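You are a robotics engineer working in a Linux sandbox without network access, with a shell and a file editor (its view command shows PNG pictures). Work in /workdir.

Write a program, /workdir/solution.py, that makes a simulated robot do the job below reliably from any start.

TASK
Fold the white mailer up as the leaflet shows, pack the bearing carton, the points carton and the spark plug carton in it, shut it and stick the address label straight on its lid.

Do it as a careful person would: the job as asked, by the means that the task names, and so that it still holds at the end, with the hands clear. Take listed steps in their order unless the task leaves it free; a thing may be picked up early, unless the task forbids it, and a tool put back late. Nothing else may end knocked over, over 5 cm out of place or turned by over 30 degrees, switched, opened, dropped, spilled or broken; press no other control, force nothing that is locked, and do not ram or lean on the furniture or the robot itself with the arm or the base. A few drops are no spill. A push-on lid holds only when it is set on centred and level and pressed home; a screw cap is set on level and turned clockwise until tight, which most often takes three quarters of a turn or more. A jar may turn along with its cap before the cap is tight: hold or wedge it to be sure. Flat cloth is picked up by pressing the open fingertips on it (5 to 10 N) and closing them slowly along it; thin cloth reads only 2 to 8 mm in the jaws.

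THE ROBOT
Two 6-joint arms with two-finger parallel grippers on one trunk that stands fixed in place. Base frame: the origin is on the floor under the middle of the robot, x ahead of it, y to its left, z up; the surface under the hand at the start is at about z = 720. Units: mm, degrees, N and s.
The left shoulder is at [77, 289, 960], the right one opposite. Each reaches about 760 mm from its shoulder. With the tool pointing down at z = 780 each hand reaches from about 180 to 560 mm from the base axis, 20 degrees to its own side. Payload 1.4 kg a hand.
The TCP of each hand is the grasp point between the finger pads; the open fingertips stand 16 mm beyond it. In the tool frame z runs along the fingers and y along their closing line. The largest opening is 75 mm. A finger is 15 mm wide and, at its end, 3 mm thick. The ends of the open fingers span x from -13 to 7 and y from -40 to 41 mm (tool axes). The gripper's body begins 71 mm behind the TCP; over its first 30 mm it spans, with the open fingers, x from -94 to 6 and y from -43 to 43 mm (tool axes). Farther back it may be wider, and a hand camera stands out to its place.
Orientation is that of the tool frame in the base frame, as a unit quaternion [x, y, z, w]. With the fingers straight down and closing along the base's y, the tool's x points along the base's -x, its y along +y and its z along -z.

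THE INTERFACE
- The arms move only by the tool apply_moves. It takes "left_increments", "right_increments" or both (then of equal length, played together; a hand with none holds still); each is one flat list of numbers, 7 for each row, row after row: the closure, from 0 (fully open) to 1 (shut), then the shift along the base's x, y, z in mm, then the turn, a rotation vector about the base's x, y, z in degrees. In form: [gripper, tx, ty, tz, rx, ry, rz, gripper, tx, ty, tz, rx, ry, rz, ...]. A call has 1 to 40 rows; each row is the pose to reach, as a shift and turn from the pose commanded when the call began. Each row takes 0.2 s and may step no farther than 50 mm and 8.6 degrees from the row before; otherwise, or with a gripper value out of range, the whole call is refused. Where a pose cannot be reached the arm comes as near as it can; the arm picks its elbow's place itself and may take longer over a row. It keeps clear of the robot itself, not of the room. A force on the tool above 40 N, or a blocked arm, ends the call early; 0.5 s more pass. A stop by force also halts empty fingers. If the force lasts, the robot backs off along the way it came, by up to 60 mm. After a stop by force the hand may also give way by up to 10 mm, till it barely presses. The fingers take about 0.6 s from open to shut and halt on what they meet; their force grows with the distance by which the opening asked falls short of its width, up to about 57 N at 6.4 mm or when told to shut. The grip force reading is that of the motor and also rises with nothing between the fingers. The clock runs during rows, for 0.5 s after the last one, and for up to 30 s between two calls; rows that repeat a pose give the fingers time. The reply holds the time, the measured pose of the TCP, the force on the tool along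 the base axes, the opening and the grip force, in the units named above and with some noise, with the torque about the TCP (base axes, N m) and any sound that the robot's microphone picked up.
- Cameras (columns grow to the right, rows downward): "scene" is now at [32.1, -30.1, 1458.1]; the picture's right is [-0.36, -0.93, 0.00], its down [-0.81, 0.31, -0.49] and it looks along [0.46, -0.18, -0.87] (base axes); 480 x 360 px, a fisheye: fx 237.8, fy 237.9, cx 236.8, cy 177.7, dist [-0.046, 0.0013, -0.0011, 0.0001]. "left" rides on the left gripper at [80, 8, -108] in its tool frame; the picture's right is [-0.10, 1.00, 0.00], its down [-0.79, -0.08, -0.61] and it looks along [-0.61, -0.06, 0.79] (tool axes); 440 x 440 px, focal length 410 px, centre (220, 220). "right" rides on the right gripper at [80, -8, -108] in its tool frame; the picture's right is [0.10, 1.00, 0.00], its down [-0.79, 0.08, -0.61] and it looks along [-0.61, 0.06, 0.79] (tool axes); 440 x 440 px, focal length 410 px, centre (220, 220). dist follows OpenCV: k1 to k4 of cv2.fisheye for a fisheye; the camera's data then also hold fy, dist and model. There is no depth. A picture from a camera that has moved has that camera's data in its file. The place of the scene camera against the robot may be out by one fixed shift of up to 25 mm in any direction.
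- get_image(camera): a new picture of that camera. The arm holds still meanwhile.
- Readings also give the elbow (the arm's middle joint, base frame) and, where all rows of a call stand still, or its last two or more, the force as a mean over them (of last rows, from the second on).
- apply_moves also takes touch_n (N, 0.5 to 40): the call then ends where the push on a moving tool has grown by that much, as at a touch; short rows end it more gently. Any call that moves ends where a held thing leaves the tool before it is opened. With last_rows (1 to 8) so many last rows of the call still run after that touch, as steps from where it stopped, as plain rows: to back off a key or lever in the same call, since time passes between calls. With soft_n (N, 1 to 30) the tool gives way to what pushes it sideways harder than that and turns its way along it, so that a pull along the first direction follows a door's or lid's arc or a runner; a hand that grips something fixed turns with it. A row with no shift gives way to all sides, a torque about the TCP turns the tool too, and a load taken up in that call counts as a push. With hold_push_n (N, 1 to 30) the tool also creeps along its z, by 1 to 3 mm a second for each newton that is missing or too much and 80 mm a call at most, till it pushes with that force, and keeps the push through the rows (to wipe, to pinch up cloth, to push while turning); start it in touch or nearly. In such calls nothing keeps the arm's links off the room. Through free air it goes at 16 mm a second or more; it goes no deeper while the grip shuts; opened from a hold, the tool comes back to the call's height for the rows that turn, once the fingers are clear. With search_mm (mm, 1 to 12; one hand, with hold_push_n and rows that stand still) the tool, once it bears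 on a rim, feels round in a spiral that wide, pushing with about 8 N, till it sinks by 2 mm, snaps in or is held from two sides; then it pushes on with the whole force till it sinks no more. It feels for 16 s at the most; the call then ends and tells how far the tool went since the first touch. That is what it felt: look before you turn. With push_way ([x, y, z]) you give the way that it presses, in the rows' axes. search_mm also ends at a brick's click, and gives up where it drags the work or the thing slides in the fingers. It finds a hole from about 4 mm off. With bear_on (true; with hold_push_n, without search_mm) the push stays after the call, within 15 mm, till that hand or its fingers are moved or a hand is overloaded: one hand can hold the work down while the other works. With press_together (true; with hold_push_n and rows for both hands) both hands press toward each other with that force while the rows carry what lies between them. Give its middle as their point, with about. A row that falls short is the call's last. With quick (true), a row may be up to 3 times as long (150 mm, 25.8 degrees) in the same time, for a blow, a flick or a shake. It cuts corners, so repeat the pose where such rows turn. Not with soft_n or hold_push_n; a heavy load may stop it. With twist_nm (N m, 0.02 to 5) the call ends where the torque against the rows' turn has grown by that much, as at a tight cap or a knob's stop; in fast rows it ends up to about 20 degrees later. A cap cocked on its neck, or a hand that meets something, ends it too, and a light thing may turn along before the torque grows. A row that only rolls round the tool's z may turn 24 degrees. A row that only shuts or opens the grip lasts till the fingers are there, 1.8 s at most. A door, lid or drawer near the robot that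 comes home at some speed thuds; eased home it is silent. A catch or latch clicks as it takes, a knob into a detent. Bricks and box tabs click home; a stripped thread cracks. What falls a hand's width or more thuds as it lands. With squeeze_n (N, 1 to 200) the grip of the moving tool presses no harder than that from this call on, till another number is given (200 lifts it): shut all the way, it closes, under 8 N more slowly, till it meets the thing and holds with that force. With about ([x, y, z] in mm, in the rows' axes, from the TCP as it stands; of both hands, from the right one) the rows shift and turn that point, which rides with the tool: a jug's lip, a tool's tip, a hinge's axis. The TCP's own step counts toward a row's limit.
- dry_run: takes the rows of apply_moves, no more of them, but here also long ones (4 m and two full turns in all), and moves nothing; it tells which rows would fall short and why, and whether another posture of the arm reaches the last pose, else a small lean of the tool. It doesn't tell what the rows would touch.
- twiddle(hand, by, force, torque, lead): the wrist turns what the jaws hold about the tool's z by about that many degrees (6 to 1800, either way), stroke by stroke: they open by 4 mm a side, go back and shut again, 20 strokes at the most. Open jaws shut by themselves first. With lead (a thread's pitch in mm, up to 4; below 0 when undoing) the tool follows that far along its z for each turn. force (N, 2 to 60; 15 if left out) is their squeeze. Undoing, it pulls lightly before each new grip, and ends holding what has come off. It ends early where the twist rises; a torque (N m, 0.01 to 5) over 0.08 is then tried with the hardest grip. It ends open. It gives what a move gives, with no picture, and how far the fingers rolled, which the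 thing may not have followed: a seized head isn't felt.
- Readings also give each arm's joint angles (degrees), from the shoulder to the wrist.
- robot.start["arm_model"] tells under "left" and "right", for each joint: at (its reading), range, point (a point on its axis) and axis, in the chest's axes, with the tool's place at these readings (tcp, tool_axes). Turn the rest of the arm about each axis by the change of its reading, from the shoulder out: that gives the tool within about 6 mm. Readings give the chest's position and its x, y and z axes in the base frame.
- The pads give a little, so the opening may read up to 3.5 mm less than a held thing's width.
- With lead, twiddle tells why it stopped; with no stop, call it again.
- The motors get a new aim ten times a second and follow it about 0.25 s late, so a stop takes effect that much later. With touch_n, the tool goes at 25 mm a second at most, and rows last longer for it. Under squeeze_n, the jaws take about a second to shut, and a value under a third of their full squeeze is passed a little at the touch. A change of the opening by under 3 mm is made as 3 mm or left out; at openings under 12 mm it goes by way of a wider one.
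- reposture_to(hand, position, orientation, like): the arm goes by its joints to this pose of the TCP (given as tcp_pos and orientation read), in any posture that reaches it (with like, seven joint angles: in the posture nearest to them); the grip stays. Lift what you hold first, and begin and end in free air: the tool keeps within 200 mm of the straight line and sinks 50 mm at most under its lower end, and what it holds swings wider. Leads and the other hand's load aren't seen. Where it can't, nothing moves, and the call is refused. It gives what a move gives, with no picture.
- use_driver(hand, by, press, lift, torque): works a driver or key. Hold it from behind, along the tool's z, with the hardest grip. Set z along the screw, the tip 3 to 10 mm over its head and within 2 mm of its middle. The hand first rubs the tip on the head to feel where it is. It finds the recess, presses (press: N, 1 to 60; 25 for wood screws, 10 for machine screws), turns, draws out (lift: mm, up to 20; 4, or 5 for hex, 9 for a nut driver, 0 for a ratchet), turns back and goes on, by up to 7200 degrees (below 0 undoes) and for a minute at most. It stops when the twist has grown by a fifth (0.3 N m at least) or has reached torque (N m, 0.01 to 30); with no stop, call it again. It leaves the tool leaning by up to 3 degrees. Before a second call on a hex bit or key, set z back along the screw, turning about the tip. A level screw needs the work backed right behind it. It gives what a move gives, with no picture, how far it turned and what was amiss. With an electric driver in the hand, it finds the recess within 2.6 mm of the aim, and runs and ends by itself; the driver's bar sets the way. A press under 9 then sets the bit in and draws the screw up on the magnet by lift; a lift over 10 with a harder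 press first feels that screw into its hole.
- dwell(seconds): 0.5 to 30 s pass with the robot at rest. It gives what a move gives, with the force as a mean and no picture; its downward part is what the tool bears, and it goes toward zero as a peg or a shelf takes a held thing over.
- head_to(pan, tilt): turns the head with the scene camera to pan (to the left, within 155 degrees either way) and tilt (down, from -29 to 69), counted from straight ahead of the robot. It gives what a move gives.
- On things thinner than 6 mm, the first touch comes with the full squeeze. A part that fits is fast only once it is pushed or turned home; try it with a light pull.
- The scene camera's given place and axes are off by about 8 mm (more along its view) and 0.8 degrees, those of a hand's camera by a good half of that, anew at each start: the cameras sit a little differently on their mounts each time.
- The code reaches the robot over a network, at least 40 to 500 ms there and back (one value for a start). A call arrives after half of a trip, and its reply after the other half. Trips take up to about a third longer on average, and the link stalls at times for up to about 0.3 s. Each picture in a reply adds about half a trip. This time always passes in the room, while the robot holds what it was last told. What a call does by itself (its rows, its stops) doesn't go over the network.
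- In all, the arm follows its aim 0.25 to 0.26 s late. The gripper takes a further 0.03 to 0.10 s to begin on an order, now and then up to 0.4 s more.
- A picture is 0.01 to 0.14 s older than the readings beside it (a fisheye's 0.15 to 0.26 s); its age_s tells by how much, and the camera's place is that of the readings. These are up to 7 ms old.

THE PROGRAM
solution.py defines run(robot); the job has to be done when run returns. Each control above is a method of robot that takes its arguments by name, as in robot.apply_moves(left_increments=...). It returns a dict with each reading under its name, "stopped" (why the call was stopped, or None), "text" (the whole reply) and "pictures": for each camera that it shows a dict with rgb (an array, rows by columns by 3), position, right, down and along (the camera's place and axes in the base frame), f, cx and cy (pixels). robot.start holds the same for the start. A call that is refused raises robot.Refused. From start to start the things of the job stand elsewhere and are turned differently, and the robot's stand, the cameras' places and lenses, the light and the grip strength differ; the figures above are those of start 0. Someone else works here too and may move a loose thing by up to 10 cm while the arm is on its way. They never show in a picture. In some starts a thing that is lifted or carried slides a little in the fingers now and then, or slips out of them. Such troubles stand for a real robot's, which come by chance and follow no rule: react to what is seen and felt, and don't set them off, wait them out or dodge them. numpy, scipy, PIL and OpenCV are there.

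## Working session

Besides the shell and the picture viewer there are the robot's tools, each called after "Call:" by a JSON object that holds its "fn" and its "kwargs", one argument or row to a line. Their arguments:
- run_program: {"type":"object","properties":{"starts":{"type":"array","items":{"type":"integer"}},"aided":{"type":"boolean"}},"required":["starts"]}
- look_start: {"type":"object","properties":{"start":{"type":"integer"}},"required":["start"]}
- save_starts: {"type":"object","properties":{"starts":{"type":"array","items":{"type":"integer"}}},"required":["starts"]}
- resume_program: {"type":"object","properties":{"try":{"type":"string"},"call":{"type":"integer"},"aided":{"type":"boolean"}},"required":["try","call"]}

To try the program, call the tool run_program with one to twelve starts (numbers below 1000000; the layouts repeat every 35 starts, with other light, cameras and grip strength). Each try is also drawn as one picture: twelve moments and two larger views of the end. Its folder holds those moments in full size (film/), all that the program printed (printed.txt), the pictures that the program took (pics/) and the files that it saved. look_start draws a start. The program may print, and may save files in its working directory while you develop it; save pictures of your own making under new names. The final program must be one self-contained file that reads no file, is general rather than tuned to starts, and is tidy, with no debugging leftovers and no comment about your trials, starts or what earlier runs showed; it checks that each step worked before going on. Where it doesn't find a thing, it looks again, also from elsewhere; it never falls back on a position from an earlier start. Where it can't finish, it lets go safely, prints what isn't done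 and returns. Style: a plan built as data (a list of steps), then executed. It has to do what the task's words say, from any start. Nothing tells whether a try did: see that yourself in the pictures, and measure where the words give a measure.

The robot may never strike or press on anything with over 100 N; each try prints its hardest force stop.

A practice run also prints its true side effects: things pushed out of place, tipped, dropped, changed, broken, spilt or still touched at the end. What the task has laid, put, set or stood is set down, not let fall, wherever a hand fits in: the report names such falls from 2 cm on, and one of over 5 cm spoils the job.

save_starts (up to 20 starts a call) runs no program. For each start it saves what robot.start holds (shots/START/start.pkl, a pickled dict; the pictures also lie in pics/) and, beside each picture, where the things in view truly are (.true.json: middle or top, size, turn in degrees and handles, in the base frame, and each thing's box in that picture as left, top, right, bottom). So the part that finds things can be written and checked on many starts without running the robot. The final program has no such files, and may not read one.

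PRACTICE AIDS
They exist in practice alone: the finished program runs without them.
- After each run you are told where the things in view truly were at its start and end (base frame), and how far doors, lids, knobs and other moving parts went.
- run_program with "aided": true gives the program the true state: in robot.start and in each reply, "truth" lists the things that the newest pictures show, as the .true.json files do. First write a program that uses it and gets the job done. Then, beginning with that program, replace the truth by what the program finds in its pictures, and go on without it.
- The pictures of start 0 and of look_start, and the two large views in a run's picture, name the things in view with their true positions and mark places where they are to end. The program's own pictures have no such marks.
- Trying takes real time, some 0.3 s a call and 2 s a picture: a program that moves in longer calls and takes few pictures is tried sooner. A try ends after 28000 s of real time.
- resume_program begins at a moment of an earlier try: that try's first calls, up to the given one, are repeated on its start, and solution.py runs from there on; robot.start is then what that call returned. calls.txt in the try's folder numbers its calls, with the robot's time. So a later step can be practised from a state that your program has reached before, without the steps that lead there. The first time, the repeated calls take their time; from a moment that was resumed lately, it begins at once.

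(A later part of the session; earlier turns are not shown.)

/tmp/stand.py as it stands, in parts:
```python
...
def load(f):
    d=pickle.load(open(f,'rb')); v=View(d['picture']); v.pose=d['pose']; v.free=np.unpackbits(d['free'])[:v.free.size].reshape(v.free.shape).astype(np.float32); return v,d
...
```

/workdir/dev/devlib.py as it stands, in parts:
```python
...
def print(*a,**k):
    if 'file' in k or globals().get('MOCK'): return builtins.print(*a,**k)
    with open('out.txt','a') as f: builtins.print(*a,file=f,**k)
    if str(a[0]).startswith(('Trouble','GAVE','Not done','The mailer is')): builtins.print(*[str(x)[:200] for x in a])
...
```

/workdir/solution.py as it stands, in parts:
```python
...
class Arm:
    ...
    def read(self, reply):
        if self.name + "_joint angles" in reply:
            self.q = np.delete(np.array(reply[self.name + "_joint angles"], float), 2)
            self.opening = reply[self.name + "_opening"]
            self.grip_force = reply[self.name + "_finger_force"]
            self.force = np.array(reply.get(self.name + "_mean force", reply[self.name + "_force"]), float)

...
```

View /workdir/runs/111_start142/film.png

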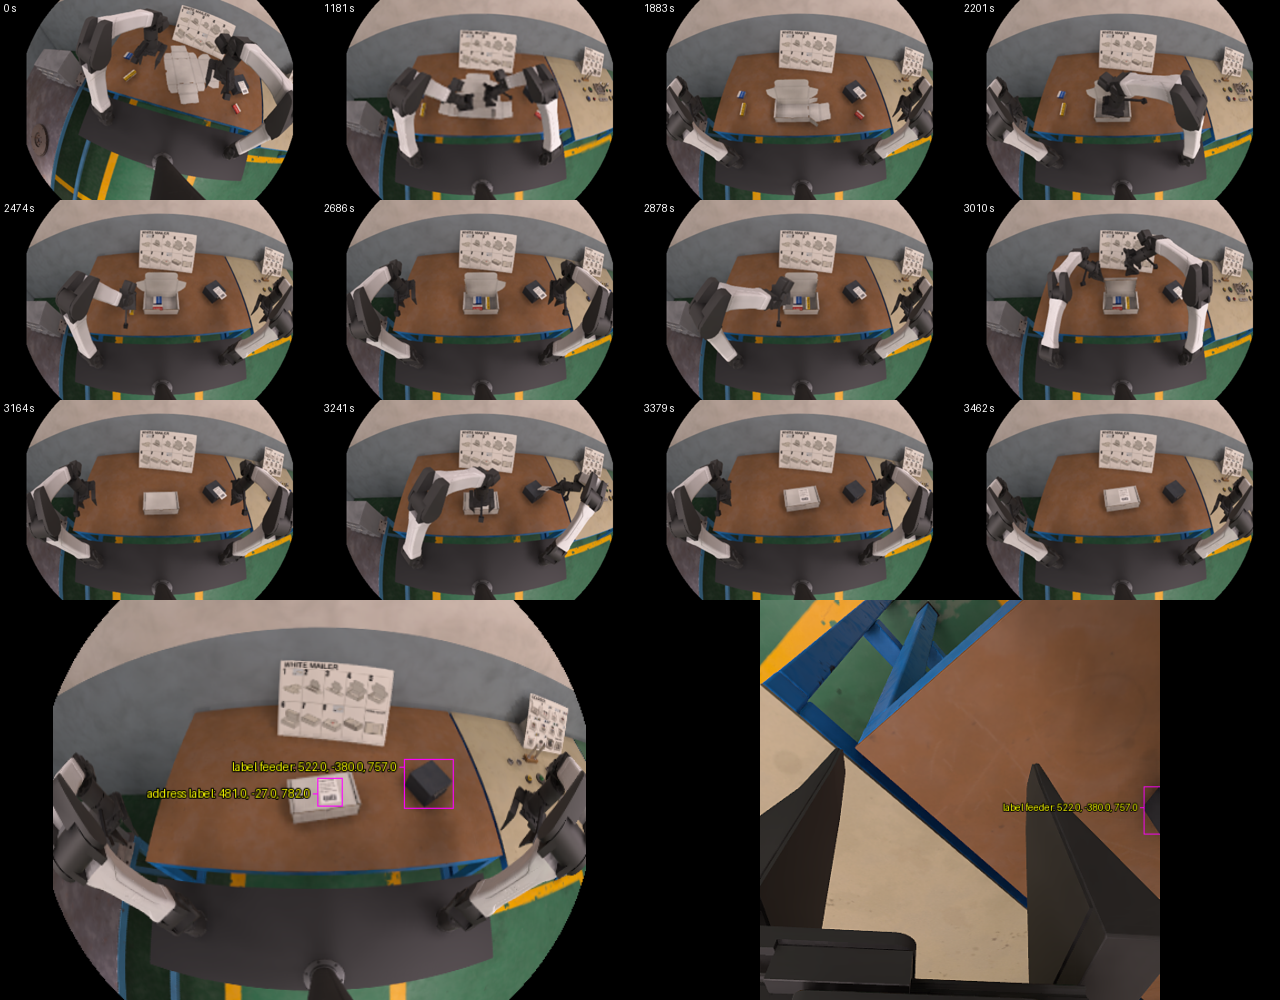

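```bash
cd /workdir; python3 - <<'E'
import glob,pickle,numpy as np
for d in sorted(glob.glob('runs/111_*')):
    f=sorted(glob.glob(d+'/v_*.pkl'))[-1]; v=pickle.load(open(f,'rb')); T=v['truth']; F=v['frame']
    l,lid=T.get('address label'),T.get('white mailer lid')
    yaw=np.degrees(np.arctan2(F[1,0],F[0,0]))
    print(d[9:],l and (l['yaw'],l['tilt']),'frame yaw %.1f'%yaw, l and lid and (F[:3,:3].T@(np.array(l['centre'])-lid['centre'])).round())
print(lid)
E
grep -v '^\s*#@' src/a_geom.py; grep -v '^\s*#@' src/d_cal.py; sed -n '/def stand_off/,$p' src/e_job.py | grep -v '^\s*#@'
```

```text
start140 (-88.0, 2) frame yaw -89.0 [14.  4.  2.]
start141 (-88.0, 2) frame yaw -88.2 [20.  3.  2.]
start142 (-82.0, 2) frame yaw -80.4 [18.  1.  2.]
start143 (-88.0, 2) frame yaw -86.0 [18.  4.  2.]
start144 (-90.0, 2) frame yaw -91.2 [17.  3.  2.]
start145 (-91.0, 2) frame yaw -91.3 [15.  3.  2.]
start146 (-85.0, 2) frame yaw -85.2 [19.  1.  2.]
start147 (-89.0, 2) frame yaw -89.2 [14. -0.  2.]
start148 (-86.0, 2) frame yaw -83.8 [20.  3.  2.]
start149 (-88.0, 2) frame yaw -87.8 [21.  1.  2.]
start151 (-90.0, 2) frame yaw -87.7 [19.  3.  2.]
start155 (-87.0, 2) frame yaw -87.4 [16.  4.  2.]
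{'name': 'white mailer lid', 'centre': [431.0, 11.0, 780.0], 'moves': 'turns', 'axis': [0.05, -1.0, 0.0], 'pivot': [491.0, 14.0, 782.0], 'now': 91.2, 'shut_open': [90.0, 0.0]}
"""Fold a roll-end mailer, pack three cartons in it, shut it and stick the label on its lid.

Lengths are in mm, angles in degrees. A pose is a 4 x 4 matrix. The mailer's frame has its origin
on the table under the middle of the floor panel, x to the mailer's right and y toward its lid.
"""
import re
from copy import copy
from functools import partial
from itertools import islice, product

import cv2
import numpy as np
from scipy.ndimage import map_coordinates
from scipy.optimize import least_squares
from scipy.spatial import cKDTree
from scipy.spatial.transform import Rotation

TABLE = 720.0
CARD = 2.8
UP = np.array([0.0, 0.0, 1.0])


class Failed(Exception):
    """A step could not be done."""


class Moved(Failed):
    """The work no longer lies where the step found it."""


# ---------------------------------------------------------------- geometry

def unit(v):
    v = np.asarray(v, float)
    return v / np.linalg.norm(v, axis=-1, keepdims=True)


def wrap(angle):
    return (angle + 180.0) % 360.0 - 180.0


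def cos(angle):
    return np.cos(np.radians(angle))


def sin(angle):
    return np.sin(np.radians(angle))


def shift(x=0.0, y=0.0, z=0.0):
    T = np.eye(4)
    T[:3, 3] = x, y, z
    return T


def turn(axis, angle):
    T = np.eye(4)
    i, j = (axis + 1) % 3, (axis + 2) % 3
    T[i, i] = T[j, j] = cos(angle)
    T[j, i] = sin(angle)
    T[i, j] = -T[j, i]
    return T


def rx(angle):
    return turn(0, angle)


def ry(angle):
    return turn(1, angle)


def rz(angle):
    return turn(2, angle)


def nudge(v):
    """The pose given by a shift v[:3] and a rotation vector v[3:]."""
    T = shift(*v[:3])
    T[:3, :3] = cv2.Rodrigues(np.radians(np.asarray(v[3:6], float)))[0]
    return T


def rotvec(R):
    return Rotation.from_matrix(R[:3, :3]).as_rotvec(degrees=True)


def inv(T):
    I = np.eye(4)
    I[:3, :3] = T[:3, :3].T
    I[:3, 3] = -I[:3, :3] @ T[:3, 3]
    return I


def apply(T, points):
    return np.asarray(points, float) @ T[:3, :3].T + T[:3, 3]


def rotate(T, vectors):
    return np.asarray(vectors, float) @ T[:3, :3].T


def yaw_of(T):
    return np.degrees(np.arctan2(T[1, 0], T[0, 0]))


def on_table(x, y, yaw):
    return shift(x, y, TABLE) @ rz(yaw)


def blend(A, B, s):
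    """The pose at the share s of the way from A to B."""
    T = nudge(np.r_[0, 0, 0, s * rotvec(B @ inv(A))]) @ A
    T[:3, 3] = A[:3, 3] + s * (B[:3, 3] - A[:3, 3])
    return T


def gap(A, B):
    """The distance and the angle between two poses."""
    return np.linalg.norm(A[:3, 3] - B[:3, 3]), np.linalg.norm(rotvec(B @ inv(A)))


def tool(point, along, camera_side):
    """The pose of the fingertips at point, with the fingers running along the given direction."""
    z = unit(along)
    x = unit(np.asarray(camera_side, float) - z * np.dot(camera_side, z))
    T = shift(*point)
    T[:3, :3] = np.c_[x, np.cross(z, x), z]
    return T


def heading(azimuth, dip, roll):
    """The fingers point toward azimuth and dip below level; at roll 0 the camera is over them."""
    return rz(azimuth) @ ry(90 + dip) @ rz(180 + roll)


def by_finger(T, toward, width):
    """The pose at which one finger, the one farthest toward the given way, has its tip where T has its origin."""
    return T @ shift(0, -np.sign(T[:3, 1] @ toward) * (width / 2 + 2), 0)


def between(x, table):
    """The rest of a table's row, interpolated at the value x of its first column."""
    table = np.asarray(table, float)
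    return [np.interp(x, table[:, 0], column) for column in table.T[1:]]


def steps(first, last, step):
    """Even steps, none longer than step, from just after first to last."""
    return np.linspace(first, last, int(abs(last - first) / step - 1e-9) + 2)[1:]


# ---------------------------------------------------------------- calibration

class Survey:
    """Works out the errors of the arms and cameras from pictures of the flat blank."""

    def __init__(self, arms):
        self.arms = arms
        self.places = []            # x, y and yaw of the blank, each time that it has lain still
        self.sightings = []
        self.tips = {}              # where each hand's camera shows its open fingertips
        self.scene_error = np.zeros(6)

    def add(self, arm, view, given, frame, information):
        """Notes a sighting by an arm's camera, or by the scene camera, whose pose is read as given."""
        slack = np.diag([0.5, 0.5, 0.5, 0.15, 0.15, 0.15]) ** 2
        weight = np.linalg.cholesky(np.linalg.inv(np.linalg.inv(information + 1e-4 * np.eye(6)) + slack)).T
        self.sightings.append((arm, given, inv(view.pose) @ frame, weight, len(self.places) - 1))

    def solve(self):
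        count = len(ARM_MEAN)
        for_arm = {arm: slice(k * count, (k + 1) * count) for k, arm in enumerate(self.arms)}
        scene, places = slice(2 * count, 2 * count + 6), slice(2 * count + 6, None)
        mean = np.r_[ARM_MEAN, ARM_MEAN, np.zeros(6)]
        spread = np.r_[ARM_SPREAD, ARM_SPREAD, 14, 14, 16, 0.8, 0.8, 0.8]

        def misses(x, sighting):
            arm, given, seen, weight, place = sighting
            camera = given @ nudge(x[scene]) if arm is None else arm.camera(given, x[for_arm[arm]])
            T = inv(camera @ seen) @ on_table(*x[places][3 * place:3 * place + 3])
            return weight @ np.r_[T[:3, 3], rotvec(T)]

        def tip_misses(x, arm):
            view, pixels = self.tips[arm]
            return (view.project(OPEN_TIPS, arm.lens @ nudge(x[for_arm[arm]][MOUNT])) - pixels).ravel() / 1.2

        x = np.r_[self.arms[0].errors, self.arms[1].errors, self.scene_error, np.ravel(self.places)]
        index = np.arange(len(x))
        terms = [(misses, s, np.r_[index[scene if s[0] is None else for_arm[s[0]]], index[places][3 * s[4]:3 * s[4] + 3]])
                 for s in self.sightings] + [(tip_misses, arm, index[for_arm[arm]][MOUNT]) for arm in self.tips]
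        for _ in range(3):
            normal = np.diag(np.r_[spread ** -2.0, np.full(len(x) - len(spread), 1e-6)])
            gradient = np.r_[(x[:len(mean)] - mean) / spread ** 2, np.zeros(len(x) - len(spread))]
            sizes = []
            for function, item, used in terms:
                miss = function(x, item)
                slope = np.array([function(x + 0.01 * (index == k), item) - miss for k in used]).T / 0.01
                weight = 1 / np.sqrt(1 + miss @ miss / 25)
                normal[np.ix_(used, used)] += weight * slope.T @ slope
                gradient[used] += weight * slope.T @ miss
                sizes.append(np.linalg.norm(miss))
            x = x - np.linalg.solve(normal, gradient)
        for arm in self.arms:
            arm.errors = x[for_arm[arm]]
        self.scene_error, self.places = x[scene], list(x[places].reshape(-1, 3))
        return np.array(sizes)


def find_tips(views):
    """The pixels of the two fingertips, from pictures of one hand's camera with its fingers open."""
    reds = [view.light * np.exp(view.red) for view in views]
    bright = np.max([red / np.percentile(red, 90) for red in reds], 0)
    dark = cv2.morphologyEx((bright < 0.62).astype(np.uint8), cv2.MORPH_OPEN, np.ones((3, 3)))
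    labels = cv2.connectedComponents(dark)[1]
    hand = (dark > 0) & np.isin(labels, labels[-40])
    tips = []
    for first in (0, hand.shape[1] // 2):
        rows, columns = np.nonzero(hand[:, first:first + hand.shape[1] // 2])
        tips.append([first + columns[rows <= rows.min() + 3].mean(), rows.min() - 0.5])
    return np.array(tips), hand


OPEN_TIPS = np.array([[5.5, -39.5, 16], [5.5, 39.5, 16]])


    def stand_off(self, *arms):
        """Takes hands to where they wait beside the mailer without hiding it."""
        for arm in arms:
            self.swing_to(arm, shift(330, np.clip(self.frame[1, 3], -40, 120) + 370 * arm.side, TABLE + 190)
                          @ heading(15 * arm.side, 80, 180))

    def relax(self):
        """Takes the push off both hands, and leaves them where they are."""
        for arm in self.arms:
            arm.goal, arm.push, arm.extra = arm.q.copy(), np.zeros(6), np.zeros(3)
            self.rig.move({arm: [SLACK]})

    # Calibration

    def survey_poses(self, arm, count):
        """Varied poses, well over the table, from which a hand's camera sees the blank."""
        random, poses, obstacles = np.random.default_rng(len(self.survey.sightings)), [], self.obstacles()
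        while len(poses) < count:
            T = rz(random.uniform(-80, 20) * arm.side) @ ry(180 - random.uniform(-20, 45)) @ rx(random.uniform(-25, 25))
            T = T @ rz(random.uniform(-100, 100))
            camera = T @ inv(TIP) @ arm.lens
            target = apply(self.frame, [random.uniform(-130, 130), random.uniform(-60, 170), 0])
            T[:3, 3] = target - rotate(camera, [0, -0.2, 1]) * random.uniform(230, 340) - camera[:3, 3]
            q, room = arm.exact(T)
            if room > 12 and camera[2, 2] < -0.55 and T[2, 3] > TABLE + 115 and T[0, 3] > 230:
                if self.clearance(arm, q, OPEN, obstacles) > 45:
                    poses.append(q)
        route = [arm.goal]
        while poses:
            route.append(poses.pop(int(np.argmin([np.abs(q - route[-1]).max() for q in poses]))))
        return route[1:]

    def sight_blank(self):
        """Finds the flat blank with the scene camera."""
        self.park()
        view = self.look()
        frame, share = find_blank(view)
        if share < 0.55:
            raise Failed("the flat mailer isn't found")
        return frame, view

    def calibrate(self, count):
        """Learns the errors of the arms and cameras from pictures of the blank where it lies now."""
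        survey = self.survey
        self.frame, scene = self.sight_blank()
        survey.places.append([*self.frame[:2, 3], yaw_of(self.frame)])
        survey.add(None, scene, scene.given, *match_blank(scene, self.frame, 3)[:2])
        for arm in self.arms:
            views = []
            for q in self.survey_poses(arm, count):
                self.swing_to(arm, Way(arm.tip_at(q), OPEN))
                views.append(self.look(arm))
            if gap(self.sight_blank()[0], on_table(*survey.places[-1]))[0] > 8:
                raise Moved("the mailer has been moved")
            if arm not in self.masks:
                tips, hand = find_tips(views)
                survey.tips[arm], self.masks[arm] = (views[0], tips), 1.0 - grown(hand, 3).astype(np.float32)
            used = 0
            for view in views:
                view.free, view.pose = self.masks[arm], arm.camera(view.given, arm.errors)
                frame, information, share = match_blank(view, on_table(*survey.places[-1]), 45 if used < 3 else 15)
                if share > 0.7:
                    survey.add(arm, view, view.given, frame, information)
                    sizes = survey.solve()
                    used += 1
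            if used < count / 2:
                raise Failed("the %s hand's camera doesn't see the blank well" % arm.name)
        self.frame = on_table(*survey.places[-1])
```

```bash
cd /workdir; grep -v '^\s*#@' src/f_fold.py
```

```text
# ---------------------------------------------------------------- folding

OUT, BACK = np.array([-1.0, 0, 0]), np.array([0, 1.0, 0])


def prise(job, arm, panel, reach, along, leans, camera, angle):
    """Lifts a panel's edge off the table: one finger stands behind its crease, the other closes on its edge."""
    hinge, behind = crease(panel, {}), 9
    span = min(reach + behind + 10, OPEN + 4)

    def leaning(lean, a, span=None, height=0, out=0):
        chord = np.array([reach * cos(a) + behind, reach * sin(a) - CARD])
        return (hinge @ shift(out - behind, along, CARD / 2 + height + 5 * abs(sin(lean)))
                @ ry(-np.degrees(np.arctan2(chord[1], chord[0])))
                @ tool(((span or np.linalg.norm(chord)) / 2, 0, 0), (0, sin(lean), -cos(lean)), (0, camera, 0)))

    lean = job.handiest(arm, leans, lambda lean: [leaning(lean, 0), leaning(lean, angle)])
    pose = partial(leaning, lean)
    press, grip = between(abs(lean), ((0, 29, 1.01), (20, 22, 0.77), (38, 19, 0.8)))

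    def push(down, lift):
        standing = rotate(hinge, (0, (down - lift) * sin(lean / 3.5), -down))
        return np.r_[standing + lift * UP, np.cross(rotate(hinge, (-(reach + behind) / 2, 0, 0)), standing - lift * UP)]

    job.swing(arm, Way(pose(0, span, 80), span - 4))
    job.confirm()
    job.move(arm, pose(0, span, 8))
    job.rig.settle(arm)
    press = min(press, MOST_GIVE / np.linalg.norm(arm.softness() @ rotate(job.frame, unit(push(1, 0)[:3]) * (arm.side, 1, 1))))
    squeeze = press * grip * job.firmer.get((arm, panel), 1)
    job.move(arm, pose(0, span), Way(push=push(press / 1.8, -press / 4)), speed=25)
    job.move(arm, Way(pose(0, reach + behind + 3), reach + behind - 4), speed=25, squeeze_n=squeeze)
    job.rig.grip(arm, 0, squeeze)
    slid = arm.opening < reach - 1.5
    job.firmer[arm, panel] = job.firmer.get((arm, panel), 1) * (0.88 if slid else 1.1)
    if arm.opening > 0.7 * reach:
        job.move(arm, *[Way(pose(a), push=push(press, 3)) for a in steps(0, angle, 6)], speed=25)
        job.rig.wait(8)
    lifted = arm.opening > 0.7 * reach
    job.move(arm, Way(push=push(8, 0)), speed=50)
    job.rig.grip(arm, span - 4)
    job.move(arm, SLACK, pose(angle * 0.75, span, 12, 3), pose(angle / 2, span, 28, 10), pose(angle / 3, span, 60, 14), speed=50)
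    job.stand_off(arm)
    if not lifted:
        raise Failed("the edge slipped from the finger")
    job.angles[panel.replace("left", arm.name)] = 0.56 * (angle - 9)


def prise_side(job, arm):
    prise(job, arm, "left inner", 59.2, 0, (-20,), 1, 44)


def prise_front(job, arm):
    prise(job, arm, "front", 61, -45, (0,), -1, 33)


def prise_wing(job, arm):
    prise(job, arm, "left wing", 52.2, -188, range(-18, -39, -4), 1, 36)


def hold_down(job, arm, point, width, lean, force=19):
    """Holds the mailer down at a point of its floor with a hand whose fingers run down along lean."""
    along = np.r_[lean, -np.sqrt(1 - np.dot(lean, lean))]
    aside = -unit(np.r_[lean, 0])
    pose = lambda height, back=0: tool(np.r_[point, height] + back * aside, along, aside)
    job.swing(arm, Way(pose(100, 20), width))
    job.confirm()
    job.move(arm, pose(55), pose(14, -6))
    job.rig.settle(arm)
    job.move(arm, pose(5), Way(push=force * np.r_[0.4 * along[:2], -1]), speed=40)
    job.confirm()
    return lambda: job.move(arm, SLACK, pose(20, 3), pose(70, 40), pose(120, 55), shift(x=-210) @ pose(130, 55))


def hold_floor(job, arm, x):
    """Holds a mailer whose front and back walls stand down by its floor, with shut fingers."""
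    pose = lambda height=0: shift(x, 0, 3 + height) @ heading(60, 57, 150)
    job.swing(arm, Way(pose(10) @ shift(z=-130), 0))
    job.confirm()
    job.move(arm, pose(10) @ shift(z=-130), pose(10))
    job.rig.settle(arm)
    job.move(arm, pose(), Way(push=(1, 1, -17)), speed=40)
    job.confirm()
    return lambda: job.move(arm, SLACK, pose(10), pose(10) @ shift(z=-130))


def fold_front(job, arm, top=148):
    """Raises the front wall with a finger under its edge, and creases it by bending it well past upright."""
    hinge = crease("front", {})

    def spot(a):
        """Where the finger bears on the wall, in the crease's frame."""
        return apply(ry(-a), (np.interp(a, (70, 110), (50, 46)), -45, -1.4))

    def fork(a, out=0, height=0, width=None):
        tilt, usual = between(a, ((15, 30, 24), (70, 14, 24), (80, 14, 28), (110, 14, 40)))
        along = unit((-sin(tilt), np.interp(a, (15, 35, 80, 105, 125), (0, -0.15, 0.05, 0.35, 0.7)), -cos(tilt)))
        point = apply(ry(-a), (61, -45, -1.4)) + 11 * along if a < 90 - tilt else spot(a)
        return Way(hinge @ by_finger(tool(point + [out, 0, height], along, (0, -1, 0)), (1, 0, 0), width or usual), width or usual)

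    def pushing(a, force=None):
        normal = rotate(hinge @ ry(-a), UP)
        return Way(fork(a).tip, fork(a).width, (force or np.interp(a, (20, 140), (3.5, 6.5))) * normal, loose=bool(force) * normal)

    release = hold_down(job, job.other(arm), (-63, 55), OPEN, (sin(42), 0))
    first = np.clip(job.angles["front"], 11, 100)
    job.swing(arm, fork(first, 16, 60, 24 + first / 4))
    job.move(arm, fork(first, 16, 0, 24 + first / 4))
    job.rig.settle(arm)
    job.move(arm, fork(first, 12, -3), fork(first, 0, -3), pushing(first + 9), speed=30)
    job.follow(arm, *map(pushing, steps(first + 9, 120, 10)), most=8)
    a, force, arm.extra = 120, 5.0, np.zeros(3)
    for _ in range(14):
        x, _, z = apply(inv(job.frame @ hinge) @ arm.tip @ inv(arm.wanted) @ job.frame @ hinge, spot(a))
        reached = np.degrees(np.arctan2(z, x))
        if reached > top:
            break
        a, force = reached + 5, min(force + np.clip((a - reached) / 4, 0, 1.2), 14)
        job.follow(arm, pushing(a, force), most=2, speed=50)
    job.rig.wait(10)
    job.move(arm, *[Way(fork(a).tip, fork(a).width, (0, 0, 0)) for a in steps(a, 92, 12)], speed=60)
    job.move(arm, fork(88, width=12), fork(74, width=6), speed=40)
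    job.move(arm, fork(82, 8, width=22), fork(82, 8, 70, 22))
    job.angles["front"] = 84
    release()
    job.stand_off(*job.arms)


def fold_back(job, arm, top=155):
    """The back wall has no free edge, so it is raised by the lid's left wing."""
    if job.angles.get("back", 0) > 68:
        return
    helper = job.other(arm)

    def angles(a):
        return {"back": a, "left wing": np.interp(a, (0, 45, 90, 125), (28, 22, 10, -12)),
                "lid": np.interp(a, (0, 15, 45, 60, 138, 165), (0, 11, 11, 7, 7, -30))}

    def jaws(a, point, dip, skew, width):
        """The jaws round the wing, with the lower finger's tip at a point of the lid's frame."""
        lid = folded("lid", angles(a))
        along = rotate(lid, (cos(skew) * cos(dip), sin(skew), -cos(skew) * sin(dip)))
        normal = rotate(lid, (sin(dip), 0, cos(dip)))
        return by_finger(tool(apply(lid, point), along, np.cross(along, normal)), -normal, width - 3)

    def fork(a):
        x, y, z, dip, skew, width = (np.interp(a, (4, 15, 35, 56), values) for values in (
            (-92, -90, -90, -90), (198, 196, 190, 184), (-6, -4, -3, -2), (38, 32, 24, 22), (20, 15, 0, -22), (28, 22, 16, 14)))
        return Way(jaws(a, (x, y, z), dip, skew, width), width, rotate(rx(a), 2.8 * UP))

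    pinch = lambda a, dip=None: jaws(a, (-90, 184, -1), angles(a)["left wing"] if dip is None else dip, -22, 3)

    def raised(a):
        radial = rotate(rx(a + 4), BACK)
        return Way(pinch(a), 0, rotate(rx(a + 4), 3.2 * UP) - np.interp(a, (56, 75, 95), (0, 2, 11)) * radial, loose=radial)

    def lowered(a, share=1.0, dip=None):
        return Way(pinch(a, dip), 0, share * np.array([0, -0.8, -np.interp(a, (100, 138), (11, 7))]), loose=UP)

    release = hold_down(job, helper, (5, 0), OPEN, (0, sin(38)))
    entry = [jaws(0, (x, y, z), dip, 20, 30) for x, y, z, dip in (
        (-156, 184, 2.5, 50), (-134, 186, 2.5, 48), (-122, 188, 2.5, 46), (-114, 190, 3, 42), (-106, 193, 4, 40),
        (-99, 196, 5, 38), (-94, 198, 6, 38))]
    job.swing(arm, Way(shift(z=60) @ entry[0], 30))
    job.move(arm, shift(z=3) @ entry[0])
    job.rig.settle(arm)
    job.move(arm, *entry[:2], speed=30)
    job.follow(arm, *entry[2:], speed=40)
    job.follow(arm, *map(fork, [*steps(0, 16, 4), *steps(16, 56, 7)]), most=5)
    job.move(arm, Way(pinch(56), 8), speed=40)
    job.rig.grip(arm, 0, 30)
    arm.extra = np.zeros(3)
    job.follow(arm, *map(raised, steps(56, 95, 7)), most=2)
    release()
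    job.follow(arm, *map(lowered, steps(95, 138, 6.5)), most=2)

    def presser(a, force=0, height=0):
        point = apply(folded("back", {"back": a}), (-45, 61.5 + 50, -1 - height))
        return Way(tool(point, (sin(35), -0.15, -cos(35)), OUT), 0, force * unit((0, -0.5 * sin(a), -1)))

    job.angles.update(angles(138))
    job.swing(helper, Way(shift(-110, 0, 60) @ presser(138, height=40).tip, 0))
    job.move(helper, presser(138, height=25))
    job.move(helper, presser(138, 5), speed=40)
    pressed = *steps(138, top, 5), top, top
    job.rig.follow(job.placed({arm: [Way(pinch(a), push=(0, 0, np.interp(a, (138, 155), (-4, 2)))) for a in pressed],
                               helper: [presser(a, np.interp(a, (138, 155), (9, 11.5))) for a in pressed]}), most=3)
    job.rig.wait(10)
    job.rig.move(job.placed({arm: [lowered(138)], helper: [presser(138)]}), speed=40)
    job.move(helper, presser(138, height=25), shift(-170, 0, 80) @ presser(138, height=25).tip)
    job.move(arm, lowered(125, 0.7, -8), lowered(110, 0.5, -4), lowered(100, 0.3, -2), lowered(92, 0.2, 0), lowered(83, 0, 0), speed=60)
    job.move(arm, SLACK)
    job.rig.grip(arm, 26)
    job.draw_back(arm, 75, speed=60)
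    job.angles.update(back=85, lid=0)
    job.stand_off(*job.arms)


STANDING = {"front": 90, "back": 90}


EAR_SWEEPS = {      # the ear's angle, how far out and how high on it the fingers push, and their heading
    "back": ((-72, 54, 28, 6, 52, 120), (-30, 46, 26, 2, 46, 100), (20, 42, 20, -2, 40, 85), (50, 42, 16, 10, 38, 95),
             (80, 42, 14, 26, 35, 110), (110, 42, 13, 41, 32, 118), (135, 42, 13, 50, 34, 122), (165, 42, 13, 62, 33, 126)),
    "front": ((-65, 44, 16, 50, 65, 70), (-10, 44, 10, 58, 58, 80), (15, 44, 11, 58, 50, 68), (35, 44, 12, 50, 50, 75),
              (60, 44, 14, 35, 53, 80), (85, 44, 15, 12, 56, 68), (110, 42, 16, -4, 60, 30), (135, 42, 16, -14, 58, 5),
              (165, 42, 14, -26, 52, -20))}
# Once a side wall holds the front wall, the fingers may push higher up, which keeps the wrist off the lid.
HIGH_SWEEP = EAR_SWEEPS["front"][:5] + (
    (85, 44, 17, 26, 58, 72), (110, 42, 20, 22, 62, 62), (135, 42, 24, 12, 68, 46), (163, 44, 28, 2, 77, 27))


def fold_ear(job, arm, wall, sweep):
    """Sweeps an ear into the mailer with shut fingers, low down, where the push hardly tilts its wall."""
    name, first, top = "left %s ear" % wall, sweep[0][0], sweep[-1][0]

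    def stick(a, back=0):
        reach, height, *turns = between(a, sweep)
        point = apply(folded(name, {wall: 86, name: a}), (-100 - reach, (62 + height) * (1 if wall == "back" else -1), -5))
        return shift(*point) @ heading(*turns) @ shift(z=-back)

    job.move(arm, Way(stick(first, 60), 0), stick(first))
    for a in steps(first, top, 15):
        job.follow(arm, stick(a), most=5)
        if np.linalg.norm(arm.extra) > 4.5 and gap(arm.tip, arm.wanted)[0] > 15:
            raise Failed("the %s ear jams" % wall)
    job.rig.wait(8)
    job.move(arm, *[Way(stick(a), push=(0, 0, 0)) for a in steps(top, 70, 20)])
    job.move(arm, stick(70, 80))


WALL_GRIPS = {      # on the flat blank: the grip, and the push that it takes there to hold the wall upright
    "front": (tool((-68, -100, CARD / 2), (sin(32), cos(32), 0), OUT), 4.0),
    "back": (tool((-90, 184, CARD / 2), (cos(22), -sin(22), 0), -BACK), 1.8)}


def set_wall(job, arm, name, first, last):
    """Takes the front wall by its top, or the back wall by the lid's wing, and turns it from about first to last."""
    grasp, force = WALL_GRIPS[name]
    pose = lambda a, back=0: folded(name, {name: a}) @ grasp @ shift(z=-back)
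    job.swing(arm, Way(pose(first, 75), 70))
    job.move(arm, pose(first))
    job.rig.grip(arm, 0, 20)
    job.follow(arm, *[Way(pose(a), push=rotate(folded(name, {name: a}), np.interp(a, (76, 94), (0, force)) * UP))
                      for a in (*steps(first, last, 6), last)], most=force / 2)
    job.rig.wait(4)
    job.angles[name] = min(last, 90)
    job.move(arm, Way(pose(job.angles[name]), push=(0, 0, 0)))
    job.rig.grip(arm, 40)
    job.draw_back(arm, 75)


def fold_ears(job, arm):
    free = job.angles.get(job.other(arm).name + " outer", 0) < 45
    release = hold_floor(job, job.other(arm), -24 if free else -12)
    job.swing(arm, Way(shift(-190, 110, 130) @ heading(6, 52, 120), 0))
    fold_ear(job, arm, "back", EAR_SWEEPS["back"])
    fold_ear(job, arm, "front", EAR_SWEEPS["front"] if free else HIGH_SWEEP)
    job.angles.update({arm.name + " front ear": 92, arm.name + " back ear": 92})
    if free:
        for name in STANDING:       # folding an ear pushes its wall out
            set_wall(job, arm, name, 76, 94)
    release()
    job.stand_off(*job.arms)


def side_jaws(x, z, tilt, lean, width, y=0, push=None):
    """Jaws across the side wall. The inner finger's tip is at x, y and z; with a tilt, the outer finger's is lower."""
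    T = tool((x, y, z), (sin(tilt) * cos(lean), sin(lean), -cos(tilt) * cos(lean)), -BACK)
    return Way(T @ shift(0, np.sign(T[:3, 1] @ OUT) * width / 2, 0), width, push)


def finger_of(job, arm):
    """How far in and how high the inner fingertip of a hand astride a side wall is."""
    tips = apply(inv(job.frame) @ arm.tip, [(0, -arm.opening / 2, 0), (0, arm.opening / 2, 0)])
    return (tips[:, 0] * arm.side).max(), tips[:, 2].max()


def raise_side(job, arm):
    """Raises the flat side wall with a finger under its edge, and pushes on till it bends in over the ears."""
    def pushing(outer, top, inner, reach, force, drag=0.0):
        panel = folded("left inner", {"left outer": outer, "left top": top, "left inner": inner})
        x, _, z = apply(panel, (-171 - reach, 0, -2))
        return side_jaws(x, z, *between(outer, ((0, 45, 0, 0), (20, 42, 2, 0), (50, 35, 14, 20), (90, 25, 28, 52))),
                         push=rotate(panel, (-drag, 0, force)))

    job.swing(arm, side_jaws(-245, 84, 45, 0, 0))
    job.move(arm, side_jaws(-245, 8, 45, 0, 0))
    job.rig.settle(arm)
    job.move(arm, side_jaws(-213, 4, 45, 0, 0), speed=40)
    job.follow(arm, *[pushing(a, 5, 25, np.interp(a, (40, 90), (32, 20)), 2.2) for a in (0, 5, *range(10, 91, 10))], most=4)
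    job.move(arm, pushing(90, 5, 25, 14, 3))
    job.move(job.other(arm), Way(push=(6, 1, -18)))
    for force in np.arange(7, 18, 1.5):
        job.move(arm, pushing(90, 15, 32, 14, force, 1.5), speed=30)
        job.rig.wait()
        if finger_of(job, arm)[0] > -80:
            return
    raise Failed("the side wall doesn't roll")


def catch_side(job, arm):
    """Pushes a side wall that has been rolled and has sprung back upright again, with the fingers astride it."""
    job.swing(arm, side_jaws(-135, 140, 35, 28, 62))
    job.move(arm, side_jaws(-112, 78, 35, 28, 62))
    job.move(job.other(arm), Way(push=(4, 1, -18)))
    job.follow(arm, *[side_jaws(x, 78, tilt, 28, width, push=(force, 0, 0)) for x, tilt, width, force in (
        (-98, 34, 62, 1), (-84, 32, 60, 2), (-70, 29, 56, 3), (-58, 25, 52, 3.5))], most=3)


def roll_side(job, arm):
    """Rolls the upright side wall down over the ears, till it lies between the fingers."""
    def astride(z, force):
        x, tilt = between(z, ((20, -90, 0), (26, -79, 5), (32, -70, 10), (40, -63, 16), (50, -59, 22), (70, -58, 25)))
        return side_jaws(x, z, tilt, 28, (x + 105) / cos(tilt), push=(np.interp(z, (25, 55), (0, 3.5)), 0.25 * force, -force))

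    force, z = 5.0, 78.0
    for _ in range(25):
        job.move(arm, astride(z - 7, force), speed=40)
        job.rig.wait()
        last, z = z, finger_of(job, arm)[1]
        force = np.clip(force + (6 - last + z) / 5, 3, 14)
        if z < 28:
            break
    job.move(job.other(arm), Way(push=(1, 1, -17)))


def seat_side(job, arm):
    """Closes the rolled wall up, so that its tabs stand over their slots, and presses it down till they click.

    For that the hand leans so far that its body lies on the wall's top.
    """
    def close_up():
        for squeeze in (12, 20, 30):
            job.rig.grip(arm, 0, squeeze)
            if arm.opening < 11:
                break

    job.move(arm, side_jaws(-93, 28, 0, 28, 13, push=(0, 0, 0)), speed=30, squeeze_n=12)
    close_up()
    for _ in range(4):
        width = max(20, arm.opening + 5)
        job.rig.grip(arm, width)
        job.move(arm, side_jaws(width - 110, 30, 0, 48, width, 30, (0, 0, 0)), speed=40)
        job.rig.settle(arm, within=1.5, tries=2)
        close_up()
        snug = max(arm.opening + 1, 8.5)            # loose enough for the wall to slide in the fingers
        job.rig.grip(arm, snug + 10)
        job.rig.grip(arm, snug)
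        for force in (10, 15, 19):
            job.move(arm, Way(side_jaws(-95, 17, 0, 48, 10, 30).tip, push=(0, 0, -force, 70 * force, 0, 0)), speed=40)
            job.rig.wait()
            if "click" in job.rig.heard and force > 10:
                job.move(arm, SLACK)
                return
        job.move(arm, SLACK)
    raise Failed("the side wall's tabs don't click")


def fold_side(job, arm):
    here, across = (job.angles.get(side.name + " outer", 0) for side in (arm, job.other(arm)))
    if here > 80 and "click" in job.rig.heard:
        return
    release = hold_floor(job, job.other(arm), -40 if across < 45 else -14)
    job.rig.heard = ""
    (raise_side if here < 25 else catch_side)(job, arm)
    roll_side(job, arm)
    seat_side(job, arm)
    job.rig.grip(arm, 30)
    job.move(arm, side_jaws(-85, 32, 0, 48, 30, 30), side_jaws(-85, 110, 0, 40, 30))
    job.angles.update({arm.name + " outer": 90, arm.name + " top": 80, arm.name + " inner": 100})
    release()
    job.stand_off(*job.arms)
```

```bash
cd /workdir; grep -n "sizes" src/d_cal.py src/e_job.py | cut -c1-200; cat > dev/final.sh <<'E'
#!/bin/bash
cd /workdir; cat src/*.py | grep -vE '^ *#@ ' | python3 -c "import sys; print(sys.stdin.read().rstrip())" > solution.py; python3 -m py_compile solution.py
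E
chmod +x dev/final.sh; cat > dev/unused.py <<'E'
import ast,re,collections
src=open('/workdir/solution.py').read(); t=ast.parse(src)
loads=collections.Counter()
for n in ast.walk(t):
    if isinstance(n,ast.Name) and isinstance(n.ctx,ast.Load): loads[n.id]+=1
    if isinstance(n,ast.Attribute) and isinstance(n.ctx,ast.Load): loads[n.attr]+=1
for n in ast.walk(t):
    if isinstance(n,(ast.FunctionDef,ast.ClassDef)) and not loads[n.name] and not n.name.startswith('__') and n.name!='run': print('def',n.name)
    if isinstance(n,ast.Attribute) and isinstance(n.ctx,ast.Store) and not loads[n.attr]: print('attr',n.attr)
    if isinstance(n,ast.alias) and not loads[n.asname or n.name]: print('import',n.name)
for n in t.body:
    if isinstance(n,ast.Assign):
        for m in ast.walk(n):
            if isinstance(m,ast.Name) and isinstance(m.ctx,ast.Store) and not loads[m.id]: print('global',m.id)
for f in ast.walk(t):
    if isinstance(f,ast.FunctionDef):
        L={m.id for m in ast.walk(f) if isinstance(m,ast.Name) and isinstance(m.ctx,ast.Load)}
        S={m.id for m in ast.walk(f) if isinstance(m,ast.Name) and isinstance(m.ctx,ast.Store)}|{a.arg for a in f.args.args}
        if S-L-{'_','self'}: print('local',f.name,S-L-{'_','self'})
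        # defaults never overridden
        names=[a.arg for a in f.args.args if a.arg!='self']; nd=len(f.args.defaults)
        calls=[c for c in ast.walk(t) if isinstance(c,ast.Call) and getattr(c.func,'id',getattr(c.func,'attr',None))==f.name]
        for i,a in list(enumerate(names))[len(names)-nd:] if nd and calls else []:
            if not any(len(c.args)>i or any(k.arg in(a,None) for k in c.keywords) or any(isinstance(x,ast.Starred) for x in c.args) for c in calls): print('default',f.name,a)
print(len(src.splitlines()),'lines; longest',max(map(len,src.splitlines())),'; over 130:',sum(len(l)>130 for l in src.splitlines()))
print([l for l in src.splitlines() if re.search(r'open\(|truth|pickle|imwrite|print\(',l)])
E
dev/final.sh; python3 dev/unused.py
```

```text
src/d_cal.py:43:            sizes = []
src/d_cal.py:50:                sizes.append(np.linalg.norm(miss))
src/d_cal.py:55:        return np.array(sizes)
src/e_job.py:176:        others, sizes = other.body(other.goal, other.width)
src/e_job.py:179:                   (np.linalg.norm(middles[:, None] - others, axis=2) - radii[:, None] - sizes).min(),
src/e_job.py:303:                    sizes = survey.solve()
src/e_job.py:305:            #@ print('   cal',arm.name,used,sizes.round(1))
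local fit_mailer {'information'}
default face_points step
local put_down {'carton'}
default hold_down force
local locate {'attempt'}
local swing_to {'spare'}
local calibrate {'sizes'}
default leaning span
default leaning height
default leaning out
2524 lines; longest 145 ; over 130: 18
['def footprint(polygons):', '        self.clutter = self.tall | footprint(laid(*face) for face in feeder_faces(self.label) + label_faces(self.label))', '        if clear_cartons(job, footprint(swept)):', '    others = footprint(laid(c.frame, rectangle(*c.size[:2])) for c in job.cartons if c is not carton)', '    return footprint(laid(job.frame, polygon) for polygon in SHUTTING.card)', '    for place in free_places(job, carton, round_mailer(job) | footprint(laid(*face) for face in mailer_faces(job.frame, job.angles))):', '    return distance_to(job.clutter | ~job.table | footprint(laid(*face) for face in job.things(carton)))', '    packed = carton.coloured(job.look(), footprint([laid(job.frame, box(-85, 85, -55, 55))]))[0] > 0.12', '            print("Trouble as I tried to %s: %s." % (step.title, trouble))', '            print("Not done: " + "; ".join(step.title for step in plan[number:]) + ".")', '    print("The mailer is folded, packed, shut and labelled.")']
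```

```bash
cd /workdir; sed -n '/^def find_label/,$p' src/c_see.py | grep -v '^\s*#@'; awk 'length>130 {print FILENAME":"FNR": "length}' src/*.py | while IFS=: read f n l; do s=$(sed -n ${n}p $f); case "$s" in *"#@ "*) ;; *) echo "$f:$n:$s";; esac; done
```

```text
def find_label(view, where):
    """The frame of the label on its feeder, or None."""
    grey = (view.blue - view.red > 0.4) * view.free
    white, dark = (view.plan(grey * shade, FEEDER[2]) * where for shade in (view.light > 1.5, view.light < 1.2))
    score, place = peak((blur(white, 4) - blur(white, 14)) * blur(dark, 10))
    if score < 0.08:
        return None
    light = np.minimum(view.light / 2.2, 1)
    frame = seek(view, [(light, label_faces), (view.foreign, feeder_faces)], shift(*place[:2], TABLE + FEEDER[2]), 24,
                 range(-90, 91, 6), 3.0)
    frame, share = fit_place(view, light, label_faces, frame)
    return frame if share > (0.3 if view.fisheye else 0.75) else None


def mailer_faces(frame, angles):
    poses = {name: frame @ folded(name, angles) for name in PANELS}
    return [(poses[name] @ shift(z=z), PANELS[name][3]) for name in PANELS for z in (0, CARD)]


def best_angle(view, frame, angles, name, tried):
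    """Of some angles of a crease, the one at which the mailer best covers the card that is seen."""
    card = np.interp(view.blue - view.red, (0, 0.63, 0.95, 1.2), (0, 1, 1, 0)) * (view.light > 0.75)
    evidence = (card - 0.55) * view.free
    scores = [(view.cover(mailer_faces(frame, {**angles, name: a})) * evidence).sum() - 0.05 * abs(a - angles.get(name, 0))
              for a in tried]
    return tried[int(np.argmax(scores))]


def fit_mailer(view, frame, angles, spreads):
    """The mailer's frame and angles, of which those in spreads are unsure by so much; and the share that fits."""
    frame_of = lambda x: shift(*x[:2]) @ frame @ rz(x[2])
    angles_of = lambda x: {**angles, **dict(zip(spreads, x[3:]))}
    x, information, share = fit_shape(
        view, view.card, lambda x: mailer_faces(frame_of(x), angles_of(x)),
        np.r_[0, 0, 0, [angles.get(name, 0.0) for name in spreads]], (10, 10, 4, *spreads.values()), (4, 3, 2, 2))
    return frame_of(x), angles_of(x), share


src/c_see.py:285:        frame, share = fit_place(view, view.foreign, faces_at, seek(view, [(view.foreign, faces_at)], frame, reach, yaws, 2.5), rise)
src/c_see.py:293:        return self.match(view, on_table(*place[:2], 0), max(self.size) / 2 + 8, range(0, 180, 10), stance=stance) if score > 0.12 else (None, 0)
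src/e_job.py:170:        return cKDTree(np.vstack([rim + (0.15 * z, 0, TABLE + z) for z in range(10, 300, 30)] + ([face_points(faces)] if faces else [[UP]])))
src/e_place.py:27:            return np.square([(x - self.x) / 12, (y - self.y) / 50, wrap(yaw_of(frame) - self.yaw(y)) / 4, lack / 2, 10 * overhangs]).sum()
src/e_place.py:42:PRISING, FLAT = (Station(416, 20, 180, 0.12, [BLANK, box(-250, 250, -160, 70)], [box(0, 271, -135, 65)], front) for front in (114, 60))
src/e_place.py:93:    points = np.array([(x, y, CARD) for x in range(-140, 141, 10) for y in (range(-50, 111, 10) if job.angles else range(-100, 221, 10))
src/e_place.py:156:    room = min(arm.room(grasp, grasp @ shift(z=-70), shift(z=40) @ grasp), (OPEN - width) / 2 + 3 - 9 * abs(grasp[:2, 1] @ outward))
src/e_place.py:160:    return min(room, *(job.clearance(arm, arm.exact(T)[0], min(width + 24, OPEN), obstacles) for T in (raised, raised @ shift(z=-60))))
src/e_place.py:273:    for place in free_places(job, carton, round_mailer(job) | footprint(laid(*face) for face in mailer_faces(job.frame, job.angles))):
src/e_place.py:304:        reach = lambda touch: min(12, *(reach_of(job, arm, carton.frame @ shift(*s * moves[k]) @ touch, 0, obstacles) for s in (0, 1)))
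src/f_fold.py:103:        return Way(hinge @ by_finger(tool(point + [out, 0, height], along, (0, -1, 0)), (1, 0, 0), width or usual), width or usual)
src/f_fold.py:107:        return Way(fork(a).tip, fork(a).width, (force or np.interp(a, (20, 140), (3.5, 6.5))) * normal, loose=bool(force) * normal)
src/f_fold.py:215:    job.move(arm, lowered(125, 0.7, -8), lowered(110, 0.5, -4), lowered(100, 0.3, -2), lowered(92, 0.2, 0), lowered(83, 0, 0), speed=60)
src/g_lid.py:127:            (58, -5, 12, -48, 58, 0, 0), (62, 5, 5, -46, 58, 1.5, 0.4), (70, 13, 0, -42, 58, 3, 0.2), (82, 15, -10, -38, 58, 4.3, 0),
src/g_lid.py:132:        return Way(jaws(lid, (-30, 0, -1.4), -30, -35, 33, -1), 33, push(lid, along, np.interp(lid, (14, 30), (0, 2.2 - along / 7))),
src/h_label.py:45:        view, [(light, label_faces)], shift(z=z) @ job.label, 14, (-4, 0, 4), 2.0), 6.0) for z in (-6, 0, 6)), key=lambda fit: fit[1])
src/h_label.py:97:            places = [shift(ahead) @ job.frame @ rz(turn) for ahead in range(30, 121, 15) for turn in sorted(range(-15, 16, 5), key=abs)]
src/k_plan.py:79:    acts = [job.relax] + [partial(put_back, job)] * bool(job.held) + [partial(leave_label, job, job.right)] * bool(job.pinch and for_good)
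```

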